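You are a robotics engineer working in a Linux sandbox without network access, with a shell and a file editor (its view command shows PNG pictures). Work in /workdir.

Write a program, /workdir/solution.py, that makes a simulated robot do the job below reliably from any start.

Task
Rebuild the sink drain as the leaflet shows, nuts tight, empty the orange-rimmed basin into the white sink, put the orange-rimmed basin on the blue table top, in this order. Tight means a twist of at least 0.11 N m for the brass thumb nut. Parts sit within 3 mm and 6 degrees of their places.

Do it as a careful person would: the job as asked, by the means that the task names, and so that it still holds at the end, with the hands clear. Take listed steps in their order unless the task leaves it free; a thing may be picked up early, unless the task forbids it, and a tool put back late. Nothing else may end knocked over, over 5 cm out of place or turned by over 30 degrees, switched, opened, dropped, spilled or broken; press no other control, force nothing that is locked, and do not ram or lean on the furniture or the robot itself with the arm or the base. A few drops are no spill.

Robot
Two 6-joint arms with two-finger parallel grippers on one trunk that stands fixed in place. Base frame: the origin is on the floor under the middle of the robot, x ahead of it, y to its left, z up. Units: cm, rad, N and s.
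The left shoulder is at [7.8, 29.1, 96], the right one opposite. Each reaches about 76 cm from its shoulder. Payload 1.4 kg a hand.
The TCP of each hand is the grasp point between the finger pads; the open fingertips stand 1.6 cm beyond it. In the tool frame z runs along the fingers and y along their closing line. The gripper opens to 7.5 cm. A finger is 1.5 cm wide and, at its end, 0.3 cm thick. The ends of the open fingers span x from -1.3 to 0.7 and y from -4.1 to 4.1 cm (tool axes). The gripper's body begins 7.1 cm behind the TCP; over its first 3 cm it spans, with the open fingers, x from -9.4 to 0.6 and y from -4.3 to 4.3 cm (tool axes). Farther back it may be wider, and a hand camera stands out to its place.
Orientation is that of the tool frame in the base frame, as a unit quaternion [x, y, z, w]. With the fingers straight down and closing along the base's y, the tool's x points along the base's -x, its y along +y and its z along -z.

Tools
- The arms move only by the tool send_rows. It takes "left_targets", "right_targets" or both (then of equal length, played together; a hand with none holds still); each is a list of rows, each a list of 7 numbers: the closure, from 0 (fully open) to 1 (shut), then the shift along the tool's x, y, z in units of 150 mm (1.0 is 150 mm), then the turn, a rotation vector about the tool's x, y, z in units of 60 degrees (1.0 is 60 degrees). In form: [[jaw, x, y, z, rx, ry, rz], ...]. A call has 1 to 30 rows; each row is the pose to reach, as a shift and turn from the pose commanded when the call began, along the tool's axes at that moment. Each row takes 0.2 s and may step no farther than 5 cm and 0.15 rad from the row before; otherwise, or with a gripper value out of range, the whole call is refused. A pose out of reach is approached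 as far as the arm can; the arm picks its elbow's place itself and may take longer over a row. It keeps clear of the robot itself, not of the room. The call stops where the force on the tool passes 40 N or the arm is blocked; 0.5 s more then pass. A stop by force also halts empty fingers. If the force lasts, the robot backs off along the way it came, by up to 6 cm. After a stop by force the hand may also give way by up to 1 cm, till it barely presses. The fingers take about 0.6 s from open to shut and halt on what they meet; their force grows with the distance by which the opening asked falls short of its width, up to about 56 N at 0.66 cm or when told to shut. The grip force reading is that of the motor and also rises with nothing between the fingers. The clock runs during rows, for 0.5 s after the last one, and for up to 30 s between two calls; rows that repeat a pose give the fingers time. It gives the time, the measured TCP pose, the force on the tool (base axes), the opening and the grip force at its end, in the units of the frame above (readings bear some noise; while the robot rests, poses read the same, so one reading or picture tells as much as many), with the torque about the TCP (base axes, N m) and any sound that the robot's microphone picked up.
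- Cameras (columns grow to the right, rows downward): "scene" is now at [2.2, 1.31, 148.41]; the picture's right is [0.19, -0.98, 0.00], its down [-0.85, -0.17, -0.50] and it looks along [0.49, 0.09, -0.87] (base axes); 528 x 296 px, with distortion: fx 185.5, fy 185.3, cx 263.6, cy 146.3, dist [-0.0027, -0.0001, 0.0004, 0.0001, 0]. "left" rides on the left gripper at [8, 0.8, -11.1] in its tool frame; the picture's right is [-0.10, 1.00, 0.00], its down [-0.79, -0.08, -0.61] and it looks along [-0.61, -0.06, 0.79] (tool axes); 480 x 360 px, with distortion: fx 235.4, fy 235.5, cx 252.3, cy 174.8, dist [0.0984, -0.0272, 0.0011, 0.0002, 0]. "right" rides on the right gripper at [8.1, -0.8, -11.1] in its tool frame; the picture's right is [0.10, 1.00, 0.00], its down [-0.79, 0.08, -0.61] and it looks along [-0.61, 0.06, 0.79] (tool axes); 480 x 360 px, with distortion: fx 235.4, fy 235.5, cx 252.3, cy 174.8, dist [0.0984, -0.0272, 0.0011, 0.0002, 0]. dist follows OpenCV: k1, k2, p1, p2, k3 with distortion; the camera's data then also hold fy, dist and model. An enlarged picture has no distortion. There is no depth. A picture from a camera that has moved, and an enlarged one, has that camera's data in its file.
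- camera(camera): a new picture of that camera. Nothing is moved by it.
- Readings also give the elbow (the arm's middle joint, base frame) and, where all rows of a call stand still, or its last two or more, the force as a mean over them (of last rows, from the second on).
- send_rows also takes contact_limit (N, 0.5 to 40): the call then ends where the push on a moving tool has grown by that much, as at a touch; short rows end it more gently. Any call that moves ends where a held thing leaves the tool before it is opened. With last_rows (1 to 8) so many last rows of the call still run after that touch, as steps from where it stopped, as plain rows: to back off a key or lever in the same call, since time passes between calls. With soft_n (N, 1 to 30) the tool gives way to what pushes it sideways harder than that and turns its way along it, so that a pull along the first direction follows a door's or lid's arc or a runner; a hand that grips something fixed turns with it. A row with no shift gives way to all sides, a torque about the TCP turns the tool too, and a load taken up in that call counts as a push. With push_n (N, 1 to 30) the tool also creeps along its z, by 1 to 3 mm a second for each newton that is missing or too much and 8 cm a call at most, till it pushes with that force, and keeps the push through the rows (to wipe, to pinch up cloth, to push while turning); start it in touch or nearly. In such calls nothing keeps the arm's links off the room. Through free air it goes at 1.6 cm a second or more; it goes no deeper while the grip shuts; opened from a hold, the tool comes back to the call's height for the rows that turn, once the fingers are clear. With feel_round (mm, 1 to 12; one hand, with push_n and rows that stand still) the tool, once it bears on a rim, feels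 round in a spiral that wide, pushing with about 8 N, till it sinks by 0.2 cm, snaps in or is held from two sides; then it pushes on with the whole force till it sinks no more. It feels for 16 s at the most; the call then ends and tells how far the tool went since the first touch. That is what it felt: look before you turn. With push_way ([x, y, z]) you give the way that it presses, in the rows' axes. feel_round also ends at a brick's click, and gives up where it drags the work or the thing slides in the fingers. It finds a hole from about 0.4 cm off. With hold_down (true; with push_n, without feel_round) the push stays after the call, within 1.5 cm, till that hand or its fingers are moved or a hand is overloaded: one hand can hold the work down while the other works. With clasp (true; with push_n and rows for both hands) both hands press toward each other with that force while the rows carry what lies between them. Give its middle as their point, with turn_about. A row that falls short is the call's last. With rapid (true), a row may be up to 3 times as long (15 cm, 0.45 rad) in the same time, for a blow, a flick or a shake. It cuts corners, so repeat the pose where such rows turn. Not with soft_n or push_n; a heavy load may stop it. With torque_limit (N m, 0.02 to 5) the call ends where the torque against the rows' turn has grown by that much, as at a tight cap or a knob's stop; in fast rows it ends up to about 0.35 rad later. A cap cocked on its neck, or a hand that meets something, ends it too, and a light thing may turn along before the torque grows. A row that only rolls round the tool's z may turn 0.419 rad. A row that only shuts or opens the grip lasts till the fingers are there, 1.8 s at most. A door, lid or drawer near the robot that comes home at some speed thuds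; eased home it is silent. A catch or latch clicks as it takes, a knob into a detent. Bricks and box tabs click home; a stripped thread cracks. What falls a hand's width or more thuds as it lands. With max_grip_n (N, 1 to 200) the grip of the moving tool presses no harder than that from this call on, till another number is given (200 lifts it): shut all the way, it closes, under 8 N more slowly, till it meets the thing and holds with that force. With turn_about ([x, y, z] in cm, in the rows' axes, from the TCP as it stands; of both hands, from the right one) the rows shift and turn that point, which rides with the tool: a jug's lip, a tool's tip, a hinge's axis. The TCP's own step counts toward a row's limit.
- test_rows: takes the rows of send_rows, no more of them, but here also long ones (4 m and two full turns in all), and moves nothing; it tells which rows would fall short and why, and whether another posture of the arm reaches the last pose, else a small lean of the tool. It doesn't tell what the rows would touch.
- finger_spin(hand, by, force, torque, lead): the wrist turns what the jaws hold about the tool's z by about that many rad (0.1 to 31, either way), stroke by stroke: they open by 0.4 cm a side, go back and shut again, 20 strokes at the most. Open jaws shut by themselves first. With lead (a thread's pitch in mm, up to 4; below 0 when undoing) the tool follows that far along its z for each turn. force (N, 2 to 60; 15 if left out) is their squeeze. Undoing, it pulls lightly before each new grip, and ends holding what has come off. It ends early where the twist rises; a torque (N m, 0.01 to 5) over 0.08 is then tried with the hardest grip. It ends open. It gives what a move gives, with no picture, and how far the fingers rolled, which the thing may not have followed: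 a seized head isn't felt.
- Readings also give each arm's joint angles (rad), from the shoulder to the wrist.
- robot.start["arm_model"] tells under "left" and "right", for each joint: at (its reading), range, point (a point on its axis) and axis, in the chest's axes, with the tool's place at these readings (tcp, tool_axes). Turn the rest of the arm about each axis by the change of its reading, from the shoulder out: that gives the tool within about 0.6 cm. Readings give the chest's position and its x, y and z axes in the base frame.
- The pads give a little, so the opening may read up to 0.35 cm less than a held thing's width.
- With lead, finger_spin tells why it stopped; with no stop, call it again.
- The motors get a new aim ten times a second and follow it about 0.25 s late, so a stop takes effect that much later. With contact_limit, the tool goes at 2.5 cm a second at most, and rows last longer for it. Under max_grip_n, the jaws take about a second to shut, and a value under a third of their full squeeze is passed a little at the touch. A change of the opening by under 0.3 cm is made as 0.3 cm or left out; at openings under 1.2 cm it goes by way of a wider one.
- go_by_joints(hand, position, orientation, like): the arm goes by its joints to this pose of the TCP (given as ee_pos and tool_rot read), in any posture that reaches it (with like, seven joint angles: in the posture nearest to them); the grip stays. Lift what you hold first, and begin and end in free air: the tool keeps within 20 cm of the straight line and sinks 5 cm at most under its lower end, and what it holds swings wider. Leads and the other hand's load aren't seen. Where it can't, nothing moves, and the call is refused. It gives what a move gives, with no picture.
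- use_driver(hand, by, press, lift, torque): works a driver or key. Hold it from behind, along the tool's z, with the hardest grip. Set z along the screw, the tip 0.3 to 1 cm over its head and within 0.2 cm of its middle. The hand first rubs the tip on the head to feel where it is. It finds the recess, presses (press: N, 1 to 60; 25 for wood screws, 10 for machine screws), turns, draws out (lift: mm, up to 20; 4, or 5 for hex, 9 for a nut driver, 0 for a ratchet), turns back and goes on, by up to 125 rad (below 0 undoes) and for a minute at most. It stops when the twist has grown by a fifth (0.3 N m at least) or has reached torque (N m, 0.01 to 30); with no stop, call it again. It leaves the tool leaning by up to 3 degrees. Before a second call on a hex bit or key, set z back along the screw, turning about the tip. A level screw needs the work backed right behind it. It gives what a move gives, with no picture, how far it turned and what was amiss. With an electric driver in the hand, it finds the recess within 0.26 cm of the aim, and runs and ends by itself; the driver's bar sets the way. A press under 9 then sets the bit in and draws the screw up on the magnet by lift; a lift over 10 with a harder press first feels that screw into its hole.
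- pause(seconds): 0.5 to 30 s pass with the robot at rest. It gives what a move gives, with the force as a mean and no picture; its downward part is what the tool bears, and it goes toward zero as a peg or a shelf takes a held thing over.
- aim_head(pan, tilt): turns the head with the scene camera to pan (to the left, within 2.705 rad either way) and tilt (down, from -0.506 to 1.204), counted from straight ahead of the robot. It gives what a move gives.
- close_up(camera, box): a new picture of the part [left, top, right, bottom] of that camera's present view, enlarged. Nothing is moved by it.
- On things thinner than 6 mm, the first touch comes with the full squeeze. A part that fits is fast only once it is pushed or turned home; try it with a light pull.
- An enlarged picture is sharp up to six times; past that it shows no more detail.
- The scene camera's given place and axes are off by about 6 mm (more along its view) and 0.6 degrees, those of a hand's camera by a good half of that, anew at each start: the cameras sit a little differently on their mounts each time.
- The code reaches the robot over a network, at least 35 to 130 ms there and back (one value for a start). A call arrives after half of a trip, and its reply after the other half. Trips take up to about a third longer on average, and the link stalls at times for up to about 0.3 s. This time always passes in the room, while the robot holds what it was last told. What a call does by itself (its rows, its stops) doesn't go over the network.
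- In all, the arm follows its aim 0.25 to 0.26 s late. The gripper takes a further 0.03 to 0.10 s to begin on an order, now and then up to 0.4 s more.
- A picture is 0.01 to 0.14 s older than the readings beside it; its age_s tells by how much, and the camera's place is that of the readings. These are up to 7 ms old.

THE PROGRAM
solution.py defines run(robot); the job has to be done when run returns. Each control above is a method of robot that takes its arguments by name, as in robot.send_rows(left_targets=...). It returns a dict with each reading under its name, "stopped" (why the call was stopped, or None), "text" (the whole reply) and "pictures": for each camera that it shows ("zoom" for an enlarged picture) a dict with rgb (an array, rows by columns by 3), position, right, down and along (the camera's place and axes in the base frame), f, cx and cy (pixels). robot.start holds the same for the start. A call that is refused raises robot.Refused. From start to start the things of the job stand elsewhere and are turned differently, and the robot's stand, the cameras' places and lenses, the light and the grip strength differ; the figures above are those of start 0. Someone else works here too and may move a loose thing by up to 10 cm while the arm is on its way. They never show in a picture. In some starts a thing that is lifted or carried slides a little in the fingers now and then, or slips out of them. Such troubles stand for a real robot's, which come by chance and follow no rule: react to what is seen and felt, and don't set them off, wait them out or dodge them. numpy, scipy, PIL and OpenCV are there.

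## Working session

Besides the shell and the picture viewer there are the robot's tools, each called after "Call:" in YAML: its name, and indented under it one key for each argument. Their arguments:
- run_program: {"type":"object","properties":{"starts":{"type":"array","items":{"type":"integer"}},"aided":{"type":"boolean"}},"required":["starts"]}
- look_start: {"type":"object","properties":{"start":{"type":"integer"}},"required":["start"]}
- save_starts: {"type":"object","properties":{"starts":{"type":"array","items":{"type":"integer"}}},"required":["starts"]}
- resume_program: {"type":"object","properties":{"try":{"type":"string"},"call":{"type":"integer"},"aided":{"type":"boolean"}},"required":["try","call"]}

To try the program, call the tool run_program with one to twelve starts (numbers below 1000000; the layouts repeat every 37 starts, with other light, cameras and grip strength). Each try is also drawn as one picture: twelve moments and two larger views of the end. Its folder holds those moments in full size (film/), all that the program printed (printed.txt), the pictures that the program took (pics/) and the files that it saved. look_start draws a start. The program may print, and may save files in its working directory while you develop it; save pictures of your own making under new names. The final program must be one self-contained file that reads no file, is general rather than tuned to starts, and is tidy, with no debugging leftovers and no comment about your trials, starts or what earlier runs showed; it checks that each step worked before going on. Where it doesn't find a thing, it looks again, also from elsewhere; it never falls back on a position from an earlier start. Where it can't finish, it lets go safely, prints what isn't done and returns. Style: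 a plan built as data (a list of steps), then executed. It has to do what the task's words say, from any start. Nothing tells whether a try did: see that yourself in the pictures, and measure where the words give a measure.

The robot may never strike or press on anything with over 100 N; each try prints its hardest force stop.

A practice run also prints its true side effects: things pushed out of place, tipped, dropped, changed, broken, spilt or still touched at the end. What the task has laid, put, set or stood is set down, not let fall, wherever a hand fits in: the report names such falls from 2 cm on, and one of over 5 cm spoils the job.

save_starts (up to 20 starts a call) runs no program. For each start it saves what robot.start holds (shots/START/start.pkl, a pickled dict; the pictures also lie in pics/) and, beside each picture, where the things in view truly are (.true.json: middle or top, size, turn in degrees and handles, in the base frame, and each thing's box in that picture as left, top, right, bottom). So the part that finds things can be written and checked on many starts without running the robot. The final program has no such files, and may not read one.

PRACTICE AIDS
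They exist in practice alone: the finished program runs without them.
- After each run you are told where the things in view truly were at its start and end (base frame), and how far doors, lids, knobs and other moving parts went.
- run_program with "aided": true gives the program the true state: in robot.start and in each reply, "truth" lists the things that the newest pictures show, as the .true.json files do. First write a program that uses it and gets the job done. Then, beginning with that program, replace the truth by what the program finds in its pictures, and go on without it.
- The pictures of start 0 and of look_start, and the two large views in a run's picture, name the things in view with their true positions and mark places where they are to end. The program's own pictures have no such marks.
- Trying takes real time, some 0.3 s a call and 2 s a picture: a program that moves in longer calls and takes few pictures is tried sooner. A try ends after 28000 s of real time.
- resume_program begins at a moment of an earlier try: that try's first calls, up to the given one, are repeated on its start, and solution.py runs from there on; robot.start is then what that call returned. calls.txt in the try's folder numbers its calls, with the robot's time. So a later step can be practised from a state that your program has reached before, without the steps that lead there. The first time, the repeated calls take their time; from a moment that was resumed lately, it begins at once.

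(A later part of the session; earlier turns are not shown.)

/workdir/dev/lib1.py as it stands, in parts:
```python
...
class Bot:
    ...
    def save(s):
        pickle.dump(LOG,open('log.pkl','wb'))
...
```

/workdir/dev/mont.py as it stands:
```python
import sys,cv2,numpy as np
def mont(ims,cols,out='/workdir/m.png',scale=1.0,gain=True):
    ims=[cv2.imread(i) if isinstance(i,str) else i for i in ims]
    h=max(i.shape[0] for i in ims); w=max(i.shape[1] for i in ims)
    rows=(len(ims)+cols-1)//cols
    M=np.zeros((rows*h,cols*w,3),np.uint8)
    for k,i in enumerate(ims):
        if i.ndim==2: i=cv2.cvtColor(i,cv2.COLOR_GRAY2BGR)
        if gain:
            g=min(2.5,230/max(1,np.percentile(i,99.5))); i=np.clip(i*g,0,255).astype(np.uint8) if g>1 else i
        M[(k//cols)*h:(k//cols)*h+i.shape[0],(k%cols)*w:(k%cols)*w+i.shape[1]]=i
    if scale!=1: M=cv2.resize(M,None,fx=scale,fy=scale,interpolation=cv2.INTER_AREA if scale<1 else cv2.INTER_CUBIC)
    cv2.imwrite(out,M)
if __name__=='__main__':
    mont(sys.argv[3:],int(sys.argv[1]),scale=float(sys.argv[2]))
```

```bash
cd /workdir/dev; cat src/d_site.py src/g_plan.py; sed -n 1,95p src/a_base.py
```

```text
# ------------------------------------------------------------------ the robot at the sink

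class Site:
    """The robot, and what it has learnt about where things are."""

    def __init__(self, robot):
        self.link = Link(robot)
        self.hands = {name: Hand(self.link, name) for name in SIDE}
        self.drain = self.white = self.leaflet = self.overview = None
        self.loose = []                 # (kind, foot) of the parts that stand about
        self.fitted = []                # kinds of the parts that are in the drain
        self.basin = self.rim_gap = None        # its pose where it was gripped, and the fingers' opening then
        self.water = USUAL_WATER                # its weight, in N

    def other(self, hand):
        return self.hands["right" if hand.name == "left" else "left"]

    # ---- keeping clear

    def in_sink(self, points):
        """How far points lie inside the sink's walls."""
        return (SINK_INNER - np.abs(np.asarray(points)[..., :2] - self.drain[:2])).min(-1)

    def before_leaflet(self, points):
        foot = np.full(len(points), self.drain[0] + SINK_OUTER[0] + 1.0)
        if self.leaflet is not None:
            line = np.polyval(self.leaflet, points[:, 1])
            foot = np.where(points[:, 1] > self.drain[1] + SINK_OUTER[1], line, np.maximum(line, foot))
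        foot = np.where(points[:, 1] > self.drain[1], foot + 0.3 * (points[:, 2] - TABLE_Z), self.drain[0] + TABLE_BACK)
        return foot - points[:, 0]

    def off_furniture(self, points):
        """How far points keep from the sink's walls and rim, and from the leaflet."""
        inside = self.in_sink(points)
        walls = np.max([inside, SINK_INNER[0] - SINK_OUTER[0] - inside, points[:, 2] - RIM_Z], 0)
        return float(np.minimum(walls, self.before_leaflet(points)).min())

    def off_ground(self, points):
        return float((points[:, 2] - np.where(self.in_sink(points) > 0, FLOOR_Z, TABLE_Z)).min())

    def off_parts(self, points, but=None):
        """How far points keep from the loose parts, but for the one at a given place."""
        return min((float(np.maximum(level_distance(points, foot) - PARTS[kind].radius,
                                     points[:, 2] - foot[2] - PARTS[kind].height).min())
                    for kind, foot in self.loose if but is None or level_distance(foot, but) > 1.0), default=9.0)

    def clearance(self, pose, gap, but=None):
        """How far the hand keeps from all that is known, the ground under its fingers aside."""
        body = pose(BODY_POINTS)
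        points = np.vstack([pose(finger_points(gap)), body])
        return min(self.off_furniture(points), self.off_ground(body), self.off_parts(points, but))

    def bore_clearance(self, pose, gap):
        """How far the fingers keep from the drain's steps, and from its studs."""
        points = pose(finger_points(gap)) - self.drain
        steps = min(np.maximum(radius - level_distance(points, 0.0), points[:, 2] - z).min() for radius, z in BORE)
        studs = pose.inverse()(self.drain + STUDS + STUD_TOP * UP)
        return float(steps), min(float((studs @ s[:, :3].T + s[:, 3]).max(1).min()) for s in hand_solids(gap)) - 0.25

    def roof(self, points, margin):
        """The heights that points must keep on their way."""
        heights = np.where(self.in_sink(points) > 2.0, FLOOR_Z + 1.5, RIM_Z) + margin
        for kind, foot in self.loose:
            near = level_distance(points, foot) < PARTS[kind].radius + 2.5
            heights[near] = np.maximum(heights[near], foot[2] + PARTS[kind].height + 1.5)
        heights[points[:, 1] < self.drain[1] - SINK_INNER[1] - 1] = TABLE_Z + BASIN_HEIGHT + 3.0
        at_chest = (np.abs(points[:, :2]) < CHEST[:2] + 2.0).all(1)
        heights[at_chest] = np.maximum(heights[at_chest], CHEST[2] + 2.0)
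        return heights

    # ---- getting about

    def raised(self, hand, pose, height):
        """The pose with the fingers' ends at a height at least, drawn in if the arm is too short for that."""
        pose = pose.shifted(UP * max(0.0, height - pose(TIP)[2]))
        inward = -rot_z(hand.bearing(pose.p))[:, 0]
        ways = [(d, 0.0) for d in np.arange(0, 8, 0.25)] + [(d, a) for a in (0.1, 0.2, 0.3, 0.45) for d in (0, 3, 6)]
        choices = (pose.turned(turn(np.cross(UP, inward) * lean), pose(TIP)).shifted(d * inward) for d, lean in ways)
        return next((choice for choice in choices if joint_room(hand.joints_for(choice)) > 0), pose)

    def upright_way(self, hand, pose, heights):
        count = int(abs(heights[1] - heights[0]) / 2) + 2
        return [self.raised(hand, pose, z) for z in np.linspace(*heights, count)[1:]]

    def rise(self, hand, height, speed=8.0):
        if height > hand.goal(TIP)[2] + 0.05:
            hand.follow(self.upright_way(hand, hand.goal, (hand.goal(TIP)[2], height)), speed)

    def way_over(self, hand, pose):
        """Poses that lead to a pose over all that stands in between, no higher than they need."""
        shape, margin = HAND_POINTS, 5.0
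        if hand.load is not None:
            part = PARTS[hand.load]
            shape, margin = np.vstack([shape, hand.held(drum(0.0, part.radius, part.height))]), 1.5
        poses = [hand.goal] + hand.way_to(pose)
        if len(poses) < 6 and level_distance(pose(TIP), hand.goal(TIP)) < 3:
            return poses[1:]
        needs = [p(TIP)[2] + (self.roof(p(shape), margin) - p(shape)[:, 2]).max() for p in poses]
        heights = [max(needs[max(0, k - 1):k + 2] + [p(TIP)[2]]) for k, p in enumerate(poses)]
        return (self.upright_way(hand, poses[0], (poses[0](TIP)[2], heights[0]))
                + [self.raised(hand, p, z) for p, z in zip(poses[1:], heights[1:])]
                + self.upright_way(hand, pose, (heights[-1], pose(TIP)[2])))

    def travel(self, hand, pose, speed=14.0, alone=True):
        if alone:
            self.park(self.other(hand))
        hand.lag = np.zeros(3)
        for _ in range(3):
            arrived = hand.follow(self.way_over(hand, pose), speed)
            if hand.load is not None and not hand.holds():
                raise Trouble("the %s slipped out of the fingers" % hand.load)
            if arrived:
                return
            speed = 9.0
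        raise Trouble("the %s arm did not get where it should" % hand.name)

    def park(self, hand):
        """Swing an arm aside, out of the head's view and the other arm's way."""
        heading = 1.15 * hand.side
        pose = Pose(arm_root(hand.side) + 24 * rot_z(heading)[:, 0] + 2 * UP, hand_axes(heading, 0.0))
        if norm(hand.goal.p - pose.p) < 3:
            return
        if self.drain is None:
            hand.follow(hand.way_to(pose), 20.0)
        else:
            self.travel(hand, pose, 20.0, alone=False)

    def view_pose(self, hand, point, heading, elevation, distance, above=0.25):
        """The hand's pose from which its camera sees a point, an angle above the picture's middle."""
        sight = rot_z(heading) @ [np.cos(elevation), 0, -np.sin(elevation)]
        R = hand_axes(heading, np.pi / 2 - elevation + above - np.arccos(hand.mount.axis[2]))
        return Pose(point - distance * sight - R @ hand.mount.p, R)

    def go_to_see(self, hand, point, turned, elevation, distance):
        """Point the hand's camera at a point, as nearly in the given way as the arm can.  True if it can."""
        choices = (self.view_pose(hand, point, hand.bearing(point) + turned * share, elevation - lower, distance + farther)
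                   for share in (1, 0.75, 0.5, 0.25, 0) for lower in (0, 0.1, 0.2, -0.2, -0.4) for farther in (0, 3, 6))
        pose = next((p for p in choices if hand.room(p) > 0.1 and self.clearance(p, FULL_GAP) > 2.0), None)
        if pose is not None:
            self.travel(hand, pose)
            hand.move(pose, rest=2)
        return pose is not None

    # ---- looking about

    def enlarged(self, points):
        """A picture of the head's camera, enlarged round some points."""
        if self.overview is None:
            self.overview = View(self.link.picture("scene"))
        return View(self.link.picture("scene", self.overview.box_round(points)), self.white)

    def head_view(self, xs, ys, zs):
        """An enlarged picture of a box, with both arms out of the way."""
        for hand in self.hands.values():
            self.park(hand)
        return self.enlarged([[x, y, z] for x in xs for y in ys for z in zs])

    def parts_in(self, view):
        """The loose parts that a picture shows on the table and on the sink's floor, as (kind, foot)."""
        found = []
        table = grid(self.drain[:2] - (TABLE_FRONT + 1, SINK_OUTER[1] + 6), self.drain[:2] + (30, TABLE_SIDE), TABLE_Z, 0.25)
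        floor = grid(self.drain[:2] - SINK_INNER - 4, self.drain[:2] + SINK_INNER + 4, FLOOR_Z, 0.25)
        through = floor + (view.camera.p - floor) * (RIM_Z - FLOOR_Z) / (view.camera.p[2] - FLOOR_Z)
        zones = [(table, (self.in_sink(table) < 0.3) & (self.before_leaflet(table.reshape(-1, 3)) > 0).reshape(table.shape[:2])),
                 (floor, (self.in_sink(floor) > 0) & (self.in_sink(through) > 0) & (level_distance(floor, self.drain) > 6.0))]
        for kind in ("grate", "sieve", "funnel", "cup", "ring", "ball", "nut"):
            scores = [patch_scores(view, kind, places) * allowed for places, allowed in zones]
            for _ in range((2 if kind == "nut" else 1) - self.fitted.count(kind)):
                for other, foot in found:
                    for (places, _), score in zip(zones, scores):
                        score[level_distance(places, foot) < PARTS[other].radius + 0.9] = 0
                foot, score = max((best_patch(places, score) for (places, _), score in zip(zones, scores)),
                                  key=lambda patch: patch[1])
                if score > 0.5:
                    found.append((kind, foot))
        return found

    def survey(self):
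        """See where the loose parts are now."""
        view = self.head_view(self.drain[0] + np.array([-25, 27]), self.drain[1] + np.array([-18, 65]), [TABLE_Z])
        if self.leaflet is None:
            self.leaflet = find_leaflet(view, self.drain)
        self.loose = self.parts_in(view)

    def search(self, kind):
        """Look for a part with the left hand's camera, where the head's may not see it."""
        hand = self.hands["left"]
        for x, y, z in ((-16, 26, TABLE_Z), (-14, 48, TABLE_Z), (8, 44, TABLE_Z), (8, 24, TABLE_Z), (-8, 0, FLOOR_Z)):
            if self.go_to_see(hand, np.r_[self.drain[:2] + (x, y), z], 0.6 * np.sign(x), 1.15, 30.0):
                seen = [(other, foot) for other, foot in self.parts_in(hand.look()) if other == kind]
                if seen:
                    self.loose += seen
                    return


def find_drain(site):
    for pan, tilt in ((0.15, 1.0), (-0.2, 0.9), (0.5, 0.9)):
        site.link.call("aim_head", pan=pan, tilt=tilt)
        site.overview = None
        view = site.head_view((22, 68), (-28, 24), [FLOOR_Z])
        found = find_flange(view, (45.0, -2.0), 22.0)
        if found is not None:
            view.balance(found[1])
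            flange = fit(view, "drain", Pose(found[0]), (0.6, 0.6, 0.02), 0.01)
            if flange.good():
                site.drain, site.white = np.r_[flange.pose.p[:2], FLOOR_Z], found[1]
                return site.survey()
    raise Trouble("the drain was not found")


def calibrate(site, name):
    """Look at the drain from several sides, and at the own fingers, to learn an arm's errors."""
    hand = site.hands[name]
    for way in ((0.0, 0.85, 28), (0.9, 0.95, 24), (-0.9, 0.95, 24), (0.0, 0.7, 19), (0.4, 0.7, 22), (-0.4, 0.8, 30)):
        if not site.go_to_see(hand, site.drain, *way):
            continue
        rough = not hand.sightings
        view = hand.look(site.drain + circle(13.0 if rough else 7.5))
        spot = find_flange(view, site.drain, 7.0 if rough else 4.0)
        if spot is None:
            continue
        if hand.white is None:
            hand.white = spot[1]
            view.balance(hand.white)
        flange = fit(view, "drain", fit(view, "drain", Pose(spot[0]), 0.9, 0.05).pose, 0.9, 0.05)
        if not flange.good(0.7, 0.5):
            continue
        if hand.tip_in_camera is None:
            hand.find_tips()
        hand.note(view, flange, find_studs(view, flange.pose))
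        hand.calibrate(site.drain)
        if len(hand.sightings) >= 4 and hand.tip_in_camera is not None:
            return
    if len(hand.sightings) < 2 or hand.tip_in_camera is None:
        raise Trouble("the %s arm could not be calibrated" % name)


# ------------------------------------------------------------------ the plan

def clear_hands(site):
    for hand in site.hands.values():
        site.park(hand)


PLAN = [
    ("find the drain", find_drain, ()),
    ("calibrate the right arm", calibrate, ("right",)),
    ("calibrate the left arm", calibrate, ("left",)),
    ("put in the trap cup", put_in, ("cup",)),
    ("put in the float ball", put_in, ("ball",)),
    ("put in the seal ring", put_in, ("ring",)),
    ("put in the dip funnel", put_in, ("funnel",)),
    ("put in the hair sieve", put_in, ("sieve",)),
    ("put on the grate", put_in, ("grate",)),
    ("put on the first nut", put_in, ("nut", 0)),
    ("tighten the first nut", tighten, (0,)),
    ("put on the second nut", put_in, ("nut", 1)),
    ("tighten the second nut", tighten, (1,)),
    ("empty the basin into the sink", empty_basin, ()),
    ("put the basin on the table top", put_basin_down, ()),
    ("take the hands away", clear_hands, ()),
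]


def give_up(site):
    """Set down whatever is held, and take the hands away."""
    for hand in site.hands.values():
        try:
            if hand.holds():
                put_basin_down(site) if hand.load == "basin" else set_aside(site, hand)
            hand.load = None
            site.park(hand)
        except Trouble as trouble:
            print("The %s hand is not clear: %s." % (hand.name, trouble))


def run(robot):
    site = Site(robot)
    for done, (_, step, arguments) in enumerate(PLAN):
        try:
            step(site, *arguments)
        except Trouble as trouble:
            give_up(site)
            print("Stopped, as %s.  Not done: %s." % (trouble, "; ".join(name for name, *_ in PLAN[done:])))
            return
"""Rebuild a sink drain from its loose parts, then empty a basin into the sink.

Lengths are in cm and angles in rad, in the robot's base frame.  The arms do not stand where they
are read to, so each is first calibrated on the drain with its own camera, and every grip and fit
is aimed by matching the known circles of the parts to the edges in that camera's pictures.
"""
from dataclasses import dataclass
from functools import lru_cache

import cv2
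import numpy as np
from scipy.optimize import least_squares
from scipy.spatial import ConvexHull
from scipy.spatial.transform import Rotation

# ------------------------------------------------------------------ the workplace

TABLE_Z = 74.0
RIM_Z = 74.4
FLOOR_Z = 67.0                          # of the sink, level with the drain's flange
SINK_INNER = np.array([19.3, 15.2])     # half sizes about the drain
SINK_OUTER = np.array([21.3, 17.2])
TABLE_FRONT, TABLE_BACK, TABLE_SIDE = 24.0, 45.0, 64.0      # the top's edges, from the drain
TAP = np.array([15.0, -6.0, 27.0])      # the spout's end, from the drain
FLANGE_RADIUS = 5.6
BORE = [(4.82, 0.0), (3.05, -0.6), (2.6, -2.85)]        # radius and height of the drain's steps
STUDS = np.array([[0.0, 3.9, 0.0], [0.0, -3.9, 0.0]])
STUD_TOP = 1.05
BALL_RADIUS = 1.08
BASIN_RADIUS, BASIN_HEIGHT = 16.0, 11.6
UP = np.array([0.0, 0.0, 1.0])


@dataclass(frozen=True)
class Part:
    """A part's size, how it is gripped and where it belongs.  Heights are those of its foot."""
    radius: float
    height: float
    entry: float        # over the sink's floor, where it begins to go in
    seat: float         # over the sink's floor, in the finished drain
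    drop: float         # how far above its seat it may be let go, where the fingers get no deeper
    ends: float         # how far above its foot the fingers end
    touch: float        # how far above their ends they touch it
    free_gap: float
    grip_gap: float     # wider than the free gap for a part that is gripped from inside

    @property
    def hollow(self):
        return self.grip_gap > self.free_gap


PARTS = {
    "cup": Part(2.25, 4.0, -0.3, -7.7, 1.5, 3.0, 1.0, 0.6, 2.45),
    "ball": Part(1.1, 2.2, -0.3, -7.3, 4.3, 0.85, 0.25, 3.6, 1.6),
    "ring": Part(2.9, 0.8, -0.3, -2.85, 0.6, 0.36, 0.44, 2.5, 4.3),
    "funnel": Part(2.9, 3.4, -0.3, -4.75, 0.4, 3.0, 0.4, 1.6, 3.9),
    "sieve": Part(2.9, 1.5, -0.3, -2.35, 0.4, 0.75, 0.75, 0.6, 2.8),
    "grate": Part(4.7, 2.2, STUD_TOP, -0.5, 0.2, 1.0, 0.5, 3.0, 0.6),
    "nut": Part(0.9, 1.4, STUD_TOP, 0.3, 0.2, 0.6, 0.35, 3.2, 1.15),
}


class Trouble(Exception):
    """A step did not work out."""


# ------------------------------------------------------------------ geometry

def rot_x(a):
    c, s = np.cos(a), np.sin(a)
    return np.array([[1, 0, 0], [0, c, -s], [0, s, c]])


def rot_y(a):
    c, s = np.cos(a), np.sin(a)
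    return np.array([[c, 0, s], [0, 1, 0], [-s, 0, c]])


def rot_z(a):
    c, s = np.cos(a), np.sin(a)
    return np.array([[c, -s, 0], [s, c, 0], [0, 0, 1]])


def turn(vector):
    return cv2.Rodrigues(np.asarray(vector, float))[0]


def turn_of(matrix):
    return Rotation.from_matrix(matrix).as_rotvec()


def norm(v):
    return float(np.linalg.norm(v))
```

```bash
cd /workdir; python3 - <<'E'
import glob,pickle,numpy as np
np.set_printoptions(precision=2,suppress=True,linewidth=200)
for d in sorted(glob.glob('runs/0[23]*')):
    try: L=pickle.load(open(d+'/log.pkl','rb'))
    except Exception: continue
    C=L['calls']; top=None; seq=[]; cup=None
    for i,c in enumerate(C):
        T={t['name'].split()[-1]:t for t in c[2].get('truth',[])}
        if 'top' in T: top=np.array(T['top'].get('top',T['top'].get('centre')))
        if 'cup' in T: cup=np.array(T['cup']['centre'])
        if 'ball' in T and top is not None and T['ball']['centre'][2]<66:
            p=(np.array(T['ball']['centre'])-top*[1,1,0]+[11,0,0]).round(1)
            g=min(c[2].get('left_finger_gap',9),c[2].get('right_finger_gap',9))
            if not seq or (seq[-1][1]!=p).any(): seq.append((i,p,g,c[2].get('clock')))
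    if seq: print(d[5:],'cup',(cup-top*[1,1,0]+[11,0,0]).round(1),' | '.join('%d %s g%.1f'%(i,p,g) for i,p,g,t in seq[-6:]))
E
sed -n 95,336p dev/src/a_base.py | grep -n -A32 "^TIP\|^def finger_points" | head -90
```

```text
028_start0 cup [ 0.  -0.1 61.3] 107 [-0.1  0.  65.1] g2.0 | 108 [ 0.  -0.1 64.3] g2.0 | 109 [-0.1  0.  63.5] g2.0 | 110 [ 0.1 -0.2 60.8] g2.4
030_start18 cup [ 0.  -0.1 61.3] 104 [ 0.   0.  65.2] g2.0 | 105 [ 0.  -0.1 64.2] g2.0 | 106 [ 0.  -0.1 63.5] g2.0 | 107 [ 0.  -0.1 60.8] g2.4
030_start5 cup [-0.1 -0.1 61.3] 104 [ 0.  -0.2 64.8] g2.0 | 105 [-0.1 -0.2 63.8] g2.0 | 106 [-0.1 -0.2 63.5] g2.0 | 108 [-0.2 -0.6 61. ] g2.3 | 109 [ 0.1  0.  60.8] g1.1 | 110 [ 0.   0.  60.8] g1.1
031_start16 cup [ 0.  -0.1 61.3] 113 [-0.2  0.  65.4] g2.0 | 114 [-0.2  0.  64.3] g2.0 | 115 [-0.1 -0.1 64.1] g2.0 | 116 [ 0.2  0.4 60.8] g2.5
031_start18 cup [ 0.  -0.1 61.3] 103 [-0.1  0.  65.2] g2.0 | 104 [ 0.   0.  64.2] g2.0 | 105 [ 0.  -0.1 63.5] g2.0 | 106 [ 0.1 -0.3 60.8] g2.4 | 107 [ 0.1 -0.4 60.8] g1.1
031_start3 cup [ 0.  -0.1 61.3] 103 [ 0.  -0.2 65.4] g2.0 | 104 [ 0.1 -0.2 64.3] g2.0 | 105 [ 0.  -0.2 63.7] g2.0 | 106 [ 0.1 -0.2 60.8] g2.4
031_start5 cup [ 0.   0.  61.3] 104 [ 0.  -0.1 65.3] g2.0 | 105 [ 0.  -0.1 64.4] g2.0 | 106 [-0.1 -0.1 63.6] g2.0 | 107 [ 0.1 -0.1 60.8] g2.4
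168:TIP = np.array([0.0, 0.0, 1.6])         # middle of the fingers' ends, in the tool frame
169-FINGER_SECTIONS = [(1.6, -0.65, 0.7, 0.3), (0.1, -2.05, 0.71, 0.5), (-0.9, -2.95, 0.72, 0.72),
170-                   (-3.4, -5.3, 0.78, 1.6), (-6.7, -9.5, 0.85, 2.4)]        # z, x from, x to, thickness
171-
172-
173-def finger_corners(gap, which):
174-    return np.array([[x, which * (gap / 2 + t), z] for z, x0, x1, thick in FINGER_SECTIONS
175-                     for x in (x0, x1) for t in (0, thick)])
176-
177-
178-@lru_cache(None)
179-def hand_solids(gap):
180-    """The fingers and the gripper's body as convex solids: rows of planes, in the tool frame."""
181-    body = [[x, y, z] for x in (-9.6, 0.9) for y in (-6.5, 6.5) for z in (-6.7, -16.0)]
182-    solids = [np.array(body)]
183-    for which in (-1, 1):
184-        corners = finger_corners(gap, which)
185-        solids += [corners[:12], corners[8:]]
186-    return [ConvexHull(s).equations for s in solids]
187-
188-
189-def hidden_by(solids, eye, points):
190-    """Which points are hidden from the eye by one of the convex solids."""
191-    hidden = np.zeros(len(points), bool)
192-    for planes in solids:
193-        start = planes[:, :3] @ eye + planes[:, 3] - 0.04
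194-        slope = (points - eye) @ planes[:, :3].T
195-        reach = -start / np.where(np.abs(slope) < 1e-9, 1e-9, slope)
196-        enter = np.where(slope < 0, reach, -np.inf).max(1)
197-        leave = np.where(slope >= 0, reach, np.inf).min(1)
198-        hidden |= (enter < leave) & (enter < 1) & (leave > 0)
199-    return hidden
200-
--
207:def finger_points(gap):
208-    """Points along the fingers' edges, in the tool frame."""
209-    points = []
210-    for which in (-1, 1):
211-        corners = finger_corners(gap, which).reshape(-1, 4, 3)
212-        points += [a + share * (b - a) for a, b in zip(corners, corners[1:]) for share in (0, 0.2, 0.4, 0.6, 0.8)]
213-    return np.vstack(points)
214-
215-
216-BODY_POINTS = np.array([[x, y, z] for x in (-9.6, -4.4, 0.9) for y in (-6.5, -3, 0, 3, 6.5) for z in (-6.7, -9.5)]
217-                       + [[8 + x, y, z - 11.1] for x, z in ((1.9, 0), (-1.9, 0), (0, 1.9)) for y in (-2.1, 0, 2.1)])
218-HAND_POINTS = np.vstack([finger_points(4.0)[::3], BODY_POINTS])
219-CHEST = np.array([16.2, 43.1, 85.7])    # front, side and top of the beam that carries the arms
220-
221-
222-def body_clearance(side, pose):
223-    """How far the hand keeps from the robot's chest and from its own shoulder."""
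224-    points = pose(HAND_POINTS)
225-    return float(min((np.abs(points) - CHEST).max(1).min(),
226-                     np.maximum(level_distance(points, arm_root(side)) - 5.5, points[:, 2] - 101.0).min()))
227-
228-
229-def finger_middle(lean, height):
230-    """How far the middle of a leaning finger lies ahead of its end, at a height above that end."""
231-    c, s = np.cos(lean), np.sin(lean)
232-    back = -(0.7 + s * height) / c
233-    front = 0.65 * c + (0.93 * c - s) * max(0.0, height - 0.65 * s) / (c + 0.93 * s)
234-    return (back + front) / 2
235-
236-
237-def grip_pose(kind, heading, lean):
238-    """The tool's pose on an upright part, from that part's foot."""
239-    part = PARTS[kind]
```

```bash
cd /workdir; python3 - <<'E'
from PIL import Image, ImageDraw, ImageOps
import glob
W=Image.new('RGB',(1600,1000))
for r,s in enumerate([159,196]):
    a=Image.open(sorted(glob.glob('runs/034_start%d/film/*'%s))[-1]).convert('RGB')
    W.paste(ImageOps.autocontrast(a.crop((130,90,530,400)).resize((645,500),Image.LANCZOS)),(0,500*r))
    a=Image.open(sorted(glob.glob('runs/034_start%d/pics/*zoom*'%s))[-1]).convert('RGB'); print(a.size)
    W.paste(ImageOps.autocontrast(a.resize((890,500),Image.LANCZOS)),(650,500*r))
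W.save('m.png')
E
```

```text
(528, 296)
(528, 296)
```

View /workdir/m.png

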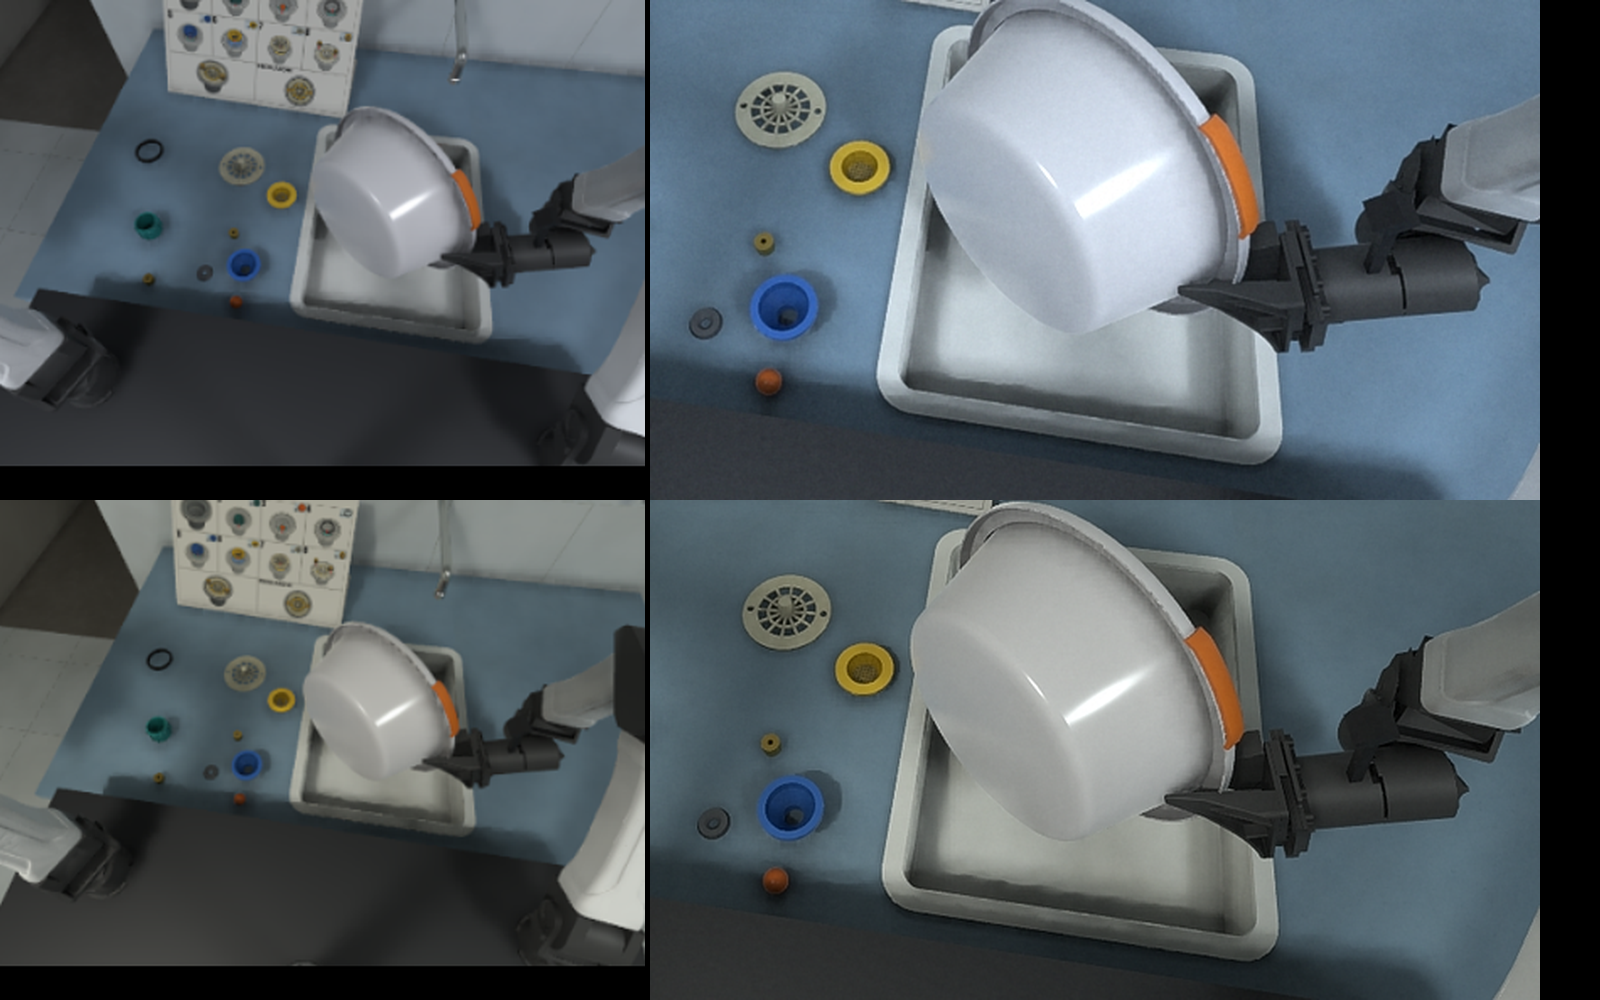

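```bash
cd /workdir; tail -32 runs/033_start11/solution.py | cut -c1-220; for d in runs/033*; do echo $d $(cut -c1-150 $d/printed.txt | head -2); done; python3 - <<'E'
from PIL import Image, ImageDraw, ImageOps
import glob
W=Image.new('RGB',(1600,1000))
a=Image.open(sorted(glob.glob('runs/038_start11/pics/*zoom*'))[-1]).convert('RGB'); print(a.size)
W.paste(ImageOps.autocontrast(a.crop((140,20,390,296)).resize((900,1000),Image.BICUBIC),cutoff=1),(0,0))
for k,f in enumerate(sorted(glob.glob('runs/038_start11/film/*'))[-6:]):
    a=Image.open(f).convert('RGB'); c=ImageOps.autocontrast(a.crop((280,140,480,340)).resize((333,333),Image.LANCZOS)); ImageDraw.Draw(c).text((5,5),f[-11:],fill='red'); W.paste(c,(910+k%2*340,k//2*333))
W.save('m.png')
E
```

```text
            CUR[0] = arguments[0] if step is put_in else 'nut' if step is tighten else 'basin' if 'basin' in name else ''
            try: step(site, *arguments)
            except Trouble as trouble:
                say('FAILED', name, trouble, loud=True); dump(); give_up(site); return
            dump()
        say('DONE', loud=True)
    except Exception:
        say(traceback.format_exc()[-900:], loud=True)
    finally: dump()
STOP = {241.7: 0.0, 233.4: 0.85, 232.0: 0.95, 245.3: 1.05, 217.3: 1.15, 201.1: 1.25, 199.8: 1.4, 188.2: 1.65}
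def run(robot):
    f = robot.start['pictures']['scene']['f']; stop = STOP[min(STOP, key=lambda k: abs(k - f))]
    try:
        site = Site(robot); CUR[0] = 'basin'
        find_drain(site); calibrate(site, 'right')
        hand = site.hands['right']; left = site.hands['left']
        pour, lip = grip_basin(site)
        lifted = site.basin.shifted(UP * (CARRY_Z - TABLE_Z))
        carry(hand, [site.basin.shifted(UP * height) for height in (0.7, 1.4, 2.1, 2.8, 3.6, 4.6)] + [lifted], 3.0)
        carry(hand, between(lifted, tilted(site, pour, lip, 0.0)))
        say('load', site.link.call('pause', seconds=2.0)['right_force'], loud=True)
        for tilt in np.r_[0.2, 0.4, 0.55, 0.7, np.arange(0.8, 1.45, 0.05), 1.5, FULL_TILT]:
            if tilt > stop + 1e-6: break
            carry(hand, [tilted(site, pour, lip, tilt)], 4.0)
            if tilt > 0.75 and stop > 1.2:
                hand.look(); site.enlarged(drum(site.drain, 20.0, 10.0))
        site.link.call('pause', seconds=3.0)
        hand.look(); site.enlarged(drum(site.drain, 25.0, 10.0)); site.link.picture('scene')
        say('stop', stop, tt(), site.link.last['right_force'], loud=True)
    except Exception:
        say(traceback.format_exc()[-900:], loud=True)
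    finally: dump()
runs/033_start11 [54 93s p14] load [-0.6, 0.0, -5.5] [58 96s p17] stop 0.00 basin[36.6 5.1 84.2] y-180.0 t4 [0.2, -0.3, -7.1]
runs/033_start122 [54 93s p14] load [0.0, -1.7, -6.4] [68 109s p17] stop 1.05 basin[38.8 3.4 88.9] y-163.0 t58 [-0.4, -0.4, -4.7]
runs/033_start159 [54 92s p14] load [-0.6, -1.5, -6.2] [70 109s p17] stop 1.15 basin[39.5 2.9 89.2] y-158.0 t64 [-1.4, 0.4, -3.8]
runs/033_start196 [54 92s p14] load [-0.3, -0.9, -6.8] [92 112s p37] stop 1.25 basin[40. 2.2 88.9] y-153.0 t70 [0.1, 0.6, -2.8]
runs/033_start233 [54 95s p14] load [-0.5, -1.2, -6.7] [101 121s p43] stop 1.40 basin[41.3 0.7 88.6] y-145.0 t79 [-1.5, 0.4, -2.8]
runs/033_start270 [54 92s p14] load [-0.3, -0.3, -5.6] [107 119s p47] stop 1.65 basin[43.9 -1.9 88.7] y-132.0 t92 [0.1, 0.6, -2.5]
runs/033_start48 [54 91s p14] load [-0.4, -0.3, -6.0] [64 102s p17] stop 0.85 basin[37.8 4.3 87.9] y-171.0 t47 [-0.6, -0.9, -6.7]
runs/033_start85 [54 91s p14] load [-0.1, -1.9, -6.1] [66 105s p17] stop 0.95 basin[38.2 3.9 88.1] y-167.0 t53 [-0.6, 1.0, -5.6]
(528, 296)
```

View /workdir/m.png

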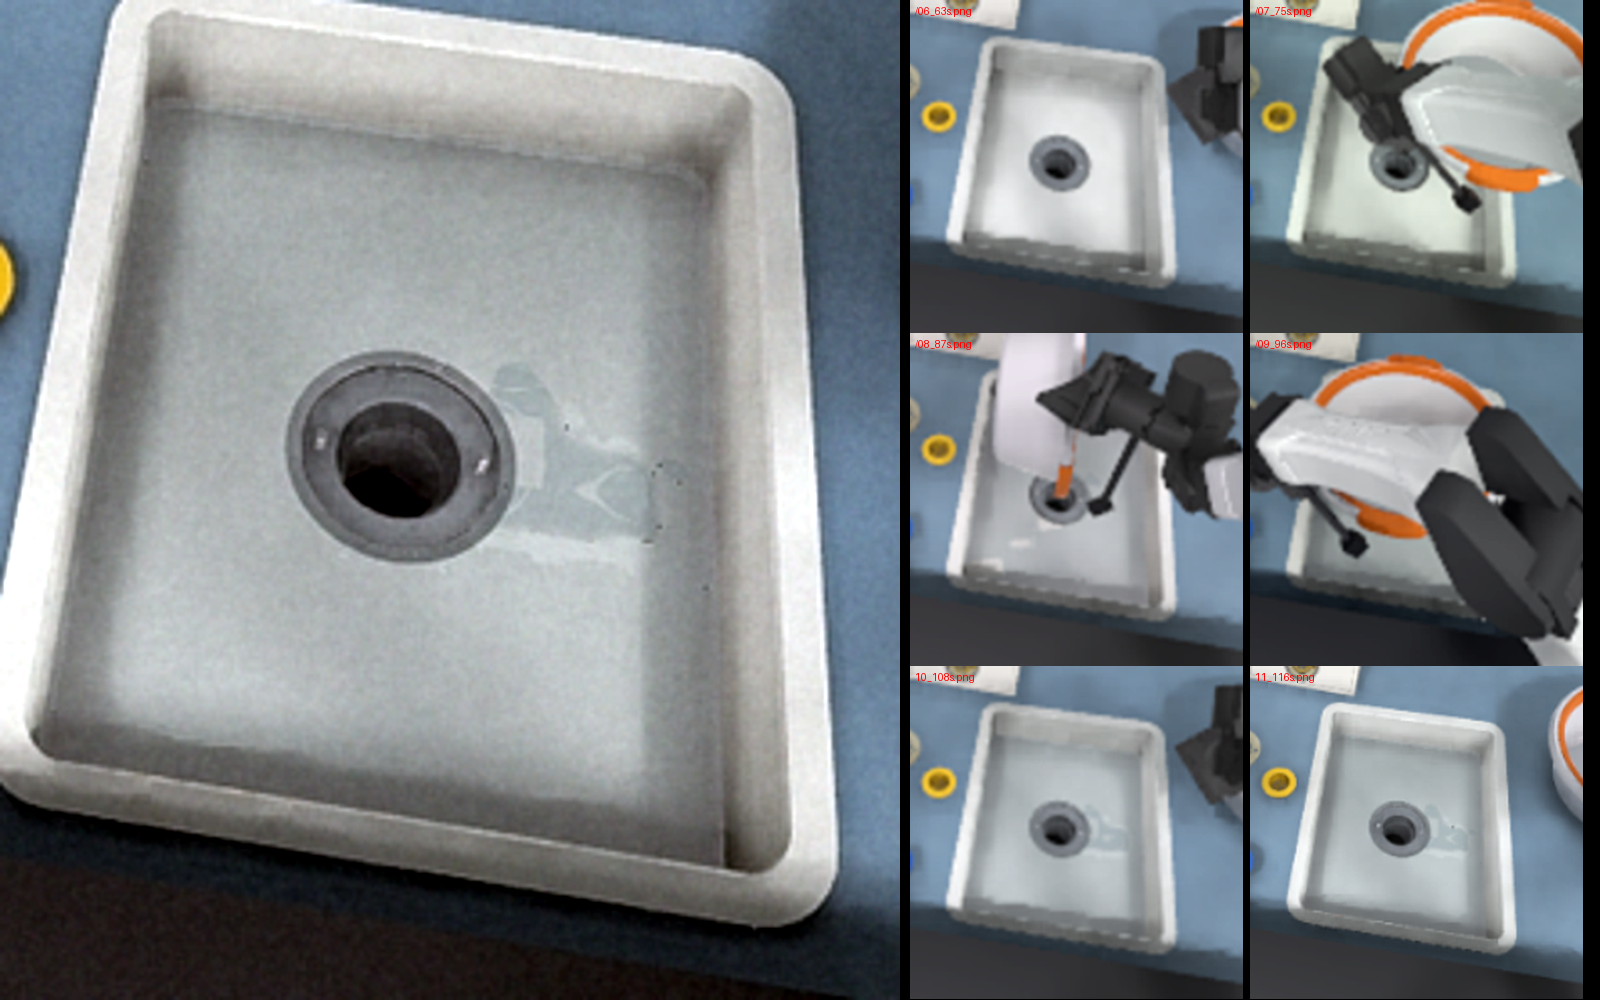

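```bash
cd /workdir/dev; grep -n "^def \|^class \|    def " src/b_vision.py | cut -c1-150; sed -n '/^class Fit/,/^def find_flange/p' src/b_vision.py | head -150; sed -n '/^RIMS/,/^}/p' src/b_vision.py | cut -c1-220
```

```text
4:class View:
7:    def __init__(self, picture, white=None):
19:    def balance(self, white):
22:    def pixels(self, points):
32:    def rays(self, pixels):
40:    def on_level(self, pixels, z):
44:    def colours(self, pixels):
50:    def within(self, pixels, border=2):
54:    def sees(self, points):
62:    def scale(self, point):
66:    def box_round(self, points, zoom=6.0):
76:def hue(colours):
82:def looks_like(kind, colours):
105:class Rim:
129:class Fit:
136:    def good(self, support=0.6, seen=0.3):
140:def outline(kind, pose, eye):
160:def edge_strengths(view, kind, pixels, normals, reach):
183:def fit(view, kind, guess, spread, tilt=0.02, mask=None):
189:    def posed(x):
246:def grid(low, high, z, step):
251:def patch_scores(view, kind, places):
265:    def mean(low, high, least):
275:def best_patch(places, scores):
282:def find_leaflet(view, drain):
298:def finger_corner(view, which, gap):
318:def find_flange(view, around, reach):
330:    def mean(where):
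351:def find_studs(view, drain):
366:def peak(places, scores):
374:def find_holes(view, grate, near=None):
390:def find_tabs(view, basin):
class Fit:
    pose: Pose
    support: float          # the share of the visible outline at which an edge was found
    seen: float             # the share of the outline that is visible
    weight: np.ndarray      # what the edges tell of place and tilt, as an information matrix
    error: float

    def good(self, support=0.6, seen=0.3):
        return self.support >= support and self.seen >= seen


def outline(kind, pose, eye):
    """Points of the thing's edges, tangents and directions into its surface, in its own frame."""
    eye = pose.inverse()(eye)
    if kind == "ball":
        sight = eye - BALL_RADIUS * UP
        ring = circle(1.0) @ swing(UP, unit(sight)).T
        sine = BALL_RADIUS / norm(sight)
        points = BALL_RADIUS * (UP + ring * np.sqrt(1 - sine ** 2) + unit(sight) * sine)
        return points, np.cross(unit(sight), ring), -ring
    points, tangents, inward = [], [], []
    for rim in RIMS[kind]:
        out = circle(1.0, n=int(np.clip(24 + 16 * rim.radius, 24, 120)))
        facing = out @ eye - rim.radius
        out = out[{"all": np.ones(len(out), bool), "near": facing > 0.5, "far": facing < -0.5}[rim.arc]]
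        points.append(out * rim.radius + rim.z * UP)
        tangents.append(np.cross(UP, out))
        inward.append(-rim.solid * out)
    return np.vstack(points), np.vstack(tangents), np.vstack(inward)


def edge_strengths(view, kind, pixels, normals, reach):
    """Along each outward normal: how much each place looks like the thing's edge, and the gradient."""
    steps = np.arange(-reach - 2.5, reach + 2.6, 0.5)
    places = pixels[:, None] + normals[:, None] * steps[None, :, None]
    colours = view.colours(places)
    inner, outer = colours[:, :-10], colours[:, 10:]
    gradient = np.linalg.norm(colours[:, 6:-4] - colours[:, 4:-6], axis=-1)
    contrast = gradient / (np.linalg.norm(inner + outer, axis=-1) / 2 + 0.15)
    strength = np.tanh(contrast / 0.04) * looks_like(kind, inner) * view.within(places[:, 5:-5])
    ratio = outer.sum(-1) / inner.sum(-1)
    if kind in ("drain", "flange"):
        strength *= ramp(ratio, 1.0, 1.06) * looks_like(kind, outer)
    elif kind == "ring":
        strength *= ramp(ratio, 1.15, 1.5)
    elif kind == "ball":
        strength *= 1 - 0.9 * looks_like(kind, outer)
    peak = np.zeros(gradient.shape, bool)
    peak[:, 1:-1] = (gradient[:, 1:-1] >= gradient[:, :-2]) & (gradient[:, 1:-1] > gradient[:, 2:])
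    before, after = np.roll(gradient, 1, 1), np.roll(gradient, -1, 1)
    fine = 0.25 * np.clip((before - after) / np.minimum(before - 2 * gradient + after, -1e-9), -1, 1)
    return strength * peak, steps[5:-5] + fine


def fit(view, kind, guess, spread, tilt=0.02, mask=None):
    """Find the pose of a round thing near a guess; spread and tilt say how far off that may be."""
    sigma = np.r_[np.broadcast_to(spread, 3), tilt, tilt]
    dice = np.random.default_rng(0)
    state = np.zeros(5)

    def posed(x):
        return Pose(guess.p + x[:3], turn(guess.R @ [x[3], x[4], 0]) @ guess.R)

    first = float(np.clip(2.5 * sigma[:3].max() * view.scale(guess.p), 4, 40))
    result = Fit(guess, 0.0, 0.0, np.zeros((5, 5)), np.inf)
    for stage, reach in enumerate((first, max(4.0, first / 3), 3.0, 2.0)):
        pose = posed(state)
        points, tangents, inward = outline(kind, pose, view.camera.p)
        seen = view.sees(pose(points))
        if mask is not None:
            seen &= mask(pose(points))
        if seen.sum() < 8:
            return result
        points, tangents, inward = points[seen], tangents[seen], inward[seen]
        pixels = view.pixels(pose(points))
        normals = unit(view.pixels(pose(points + 0.01 * tangents)) - pixels)[:, ::-1] * [1, -1]
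        normals *= -np.sign(((view.pixels(pose(points + 0.01 * inward)) - pixels) * normals).sum(1))[:, None]
        slope = np.stack([((view.pixels(posed(state + 1e-3 * e)(points)) - pixels) * normals).sum(1)
                          for e in np.eye(5)], 1) * 1e3 * sigma
        strength, offset = edge_strengths(view, kind, pixels, normals, np.ceil(reach))
        rows, columns = np.nonzero(strength > 0.15)
        if len(rows) < 6:
            return result
        prior, step = state / sigma, np.zeros(5)
        if stage < 2:
            odds = strength[rows, columns] ** 2
            picks = dice.choice(len(rows), (600, 4), p=odds / odds.sum())
            a, b = slope[rows[picks]], offset[rows[picks], columns[picks]]
            steps = np.linalg.solve(a.transpose(0, 2, 1) @ a + 0.3 * np.eye(5),
                                    a.transpose(0, 2, 1) @ b[..., None] - 0.3 * prior[:, None])[..., 0]
            steps[0] = 0
            near = np.max([np.roll(strength, k, 1) * np.exp(-(k / 4.0) ** 2) for k in range(-6, 7)], 0)
            index = np.round(2 * (steps @ slope.T + np.ceil(reach))).astype(int)
            inside = (index >= 0) & (index < near.shape[1])
            score = (near[np.arange(len(near)), np.clip(index, 0, near.shape[1] - 1)] * inside).sum(1)
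            step = steps[np.argmax(score - 0.7 * ((steps + prior) ** 2).sum(1))]
        for width in (2.0, 1.5, 1.0, 1.0, 0.8):
            pull = strength * np.exp(-0.5 * ((offset - (slope @ step)[:, None]) / width) ** 2)
            best = pull.argmax(1)
            weight, wanted = pull[np.arange(len(pull)), best], offset[np.arange(len(pull)), best]
            information = slope.T @ (slope * weight[:, None])
            step = np.linalg.solve(information + np.eye(5), slope.T @ (weight * wanted) - prior)
        state = state + step * sigma
    miss = np.abs(wanted - slope @ step)
    found = (weight > 0.15) & (miss < 1.2)
    return Fit(posed(state), float(found.mean()), float(seen.mean()), information / np.outer(sigma, sigma),
               float(np.median(miss[found])) if found.any() else np.inf)


# ------------------------------------------------------------------ finding things in a picture

# the height at which a thing shows its colour, between which radii, and from where on it must not
PATCHES = {"cup": (2.6, 0, 1.7, 3.7), "ball": (1.1, 0, 0.8, 1.7), "ring": (0.5, 2.4, 2.9, 3.5),
           "funnel": (3.0, 0, 2.5, 3.9), "sieve": (1.4, 1.9, 2.7, 3.5), "grate": (0.3, 3.5, 4.5, 5.2),
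           "nut": (0.9, 0, 0.7, 1.5), "basin": (11.3, 13.3, 14.1, 16.5)}


def grid(low, high, z, step):
    x, y = np.meshgrid(np.arange(low[0], high[0], step), np.arange(low[1], high[1], step), indexing="ij")
    return np.stack([x, y, np.full(x.shape, z)], -1)


def patch_scores(view, kind, places):
    """For each place of a grid, up to 1, how well the picture shows such a thing standing there."""
    z, inner, outer, beyond = PATCHES[kind]
    step = places[1, 0, 0] - places[0, 0, 0]
    seen = view.sees(places.reshape(-1, 3) + z * UP).reshape(places.shape[:2]).astype(np.float32)
    colours = view.colours(view.pixels(places + z * UP))
    like = looks_like(kind, colours)
    if kind == "ring":
        red, _, bright = hue(colours)
        around = cv2.GaussianBlur(np.log(bright) * seen, (0, 0), 1.5 / step) / (cv2.GaussianBlur(seen, (0, 0), 1.5 / step) + 1e-6)
        like = ramp(around - np.log(bright), 0.1, 0.4) * ramp(np.abs(red), 0.45, 0.3)
    steps = np.arange(-int((beyond + 0.7) / step), int((beyond + 0.7) / step) + 1) * step
    radius = np.hypot(*np.meshgrid(steps, steps))

    def mean(low, high, least):
        kernel = ((radius >= low) & (radius <= high)).astype(np.float32)
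        total, count = (cv2.filter2D(values.astype(np.float32), -1, kernel, borderType=cv2.BORDER_CONSTANT)
                        for values in (like * seen, seen))
        return total / np.maximum(count, least * kernel.sum())

    scores = mean(inner, outer, 0.6) - 2 * mean(beyond, beyond + 0.7, 0.3)
    return scores - 2 * mean(0, 1.7, 0.3) if kind == "ring" else scores


def best_patch(places, scores):
    """The middle of the best-scoring patch, and its score."""
    best = np.unravel_index(scores.argmax(), scores.shape)
    weights = np.clip(scores - scores[best] + 0.1, 0, None) * (level_distance(places, places[best]) < 1.5)
RIMS = {
    "cup": [Rim(2.01, 4.0), Rim(1.755, 4.0, -1)],
    "ball": [],
    "ring": [Rim(2.9, 0.13, 1, "near"), Rim(2.89, 0.67, 1, "far"), Rim(2.44, 0.77, -1, "near"),
             Rim(2.4, 0.03, -1, "far")],
    "funnel": [Rim(2.89, 3.4), Rim(2.2, 3.4, -1), Rim(2.89, 2.7, 1, "near")],
    "sieve": [Rim(2.9, 1.5), Rim(1.78, 1.5, -1), Rim(2.89, 0.98, 1, "near")],
    "grate": [Rim(4.7, 0.3), Rim(4.7, 0.02, 1, "near")],
    "nut": [Rim(0.88, 1.4), Rim(0.26, 1.4, -1), Rim(0.885, 0.0, 1, "near")],
    "basin": [Rim(14.25, 11.5), Rim(12.85, 10.15, -1, "far")],
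    "drain": [Rim(FLANGE_RADIUS, 0.0), Rim(4.82, -0.08), Rim(3.03, -0.62)],
    "flange": [Rim(FLANGE_RADIUS, 0.0)],
}
```

```bash
cd /workdir; sed -n 1,60p dev/ana.py; python3 - <<'E'
from PIL import Image, ImageDraw, ImageOps
import glob
W=Image.new('RGB',(1600,600))
f=[x for x in sorted(glob.glob('runs/038_start159/pics/*right.png'))][-9:]
g=[x for x in sorted(glob.glob('runs/036_start85/pics/*right.png'))][-5:]
for k,x in enumerate([g[0],g[2],f[0],f[2],f[4],f[6],f[8],sorted(glob.glob('runs/037_start270/pics/*right.png'))[-1]]):
    a=Image.open(x).convert('RGB'); c=a.resize((400,300),Image.LANCZOS); ImageDraw.Draw(c).text((5,5),x[5:],fill='red'); W.paste(c,(k%4*400,k//4*300))
W.save('m.png')
E
```

```text
from prog import *
import pickle,glob,json,sys,os
from mont import mont
np.set_printoptions(precision=2,suppress=True,linewidth=200)
def unpack(x): return Pose(x[1],x[2]) if isinstance(x,tuple) and len(x)==3 and isinstance(x[0],str) else x
def rundir(d):
    a=str(d).split('.'); return glob.glob('/workdir/runs/%03d_start%s'%(int(a[0]),a[1] if len(a)>1 else '*'))[0]
class Run:
    def __init__(s,d=-1):
        s.dir=rundir(d)
        s.__dict__.update(pickle.load(open(s.dir+'/log.pkl','rb'))); s.pics=sorted(glob.glob(s.dir+'/pics/*.png'),key=lambda f:int(os.path.basename(f).split('_')[0]))
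        s.off=len(s.pics)-getattr(s,'npic',len(s.pics))
    def bgr(s,i): return cv2.imread(s.pics[i+s.off])
    def pic(s,i):
        p=json.load(open(s.pics[i+s.off][:-4]+'.json')); p['rgb']=s.bgr(i)[:,:,::-1]; return p
    def view(s,m):
        v=View(s.pic(m['index']),m['white']); v.__dict__.update({k:unpack(x) for k,x in m.items()}); return v
def show(v): return (255*(v.image[:,:,::-1]/max(.6,np.percentile(v.image,99))).clip(0,1)**.8).astype(np.uint8)
def draw(v,kind,pose,im=None,rims=None,col=(0,0,255)):
    im=show(v) if im is None else im
    P=pose(outline(kind,pose,v.camera.p)[0])
    for u in v.pixels(P[v.sees(P)]): cv2.circle(im,tuple(np.int32(u*16).tolist()),10,col,-1,cv2.LINE_AA,4)
    return im
def pics(R,idx,cols=4,scale=0.7):
    ims=[]
    for i in idx:
        F=[f for f in R.fits if f['view']['index']==i]
        if F:
            v=R.view(F[-1]['view']); im=show(v); last={f['kind']:f for f in F}
            for f in last.values(): draw(R.view(f['view']),f['kind'],unpack(f['pose']),im,f['rims'] and [Rim(*r) for r in f['rims']],(0,0,255) if f['support']>.6 else (255,0,255))
        else: im=show(View(R.pic(i)))
        cv2.putText(im,str(i),(3,22),0,0.8,(0,255,0),2); ims.append(im)
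    mont(ims,cols,scale=scale,gain=False)
if __name__=='__main__':
    pics(Run(sys.argv[1]),eval('np.r_[%s]'%sys.argv[2]),int(sys.argv[3]) if len(sys.argv)>3 else 4,float(sys.argv[4]) if len(sys.argv)>4 else 0.7)
```

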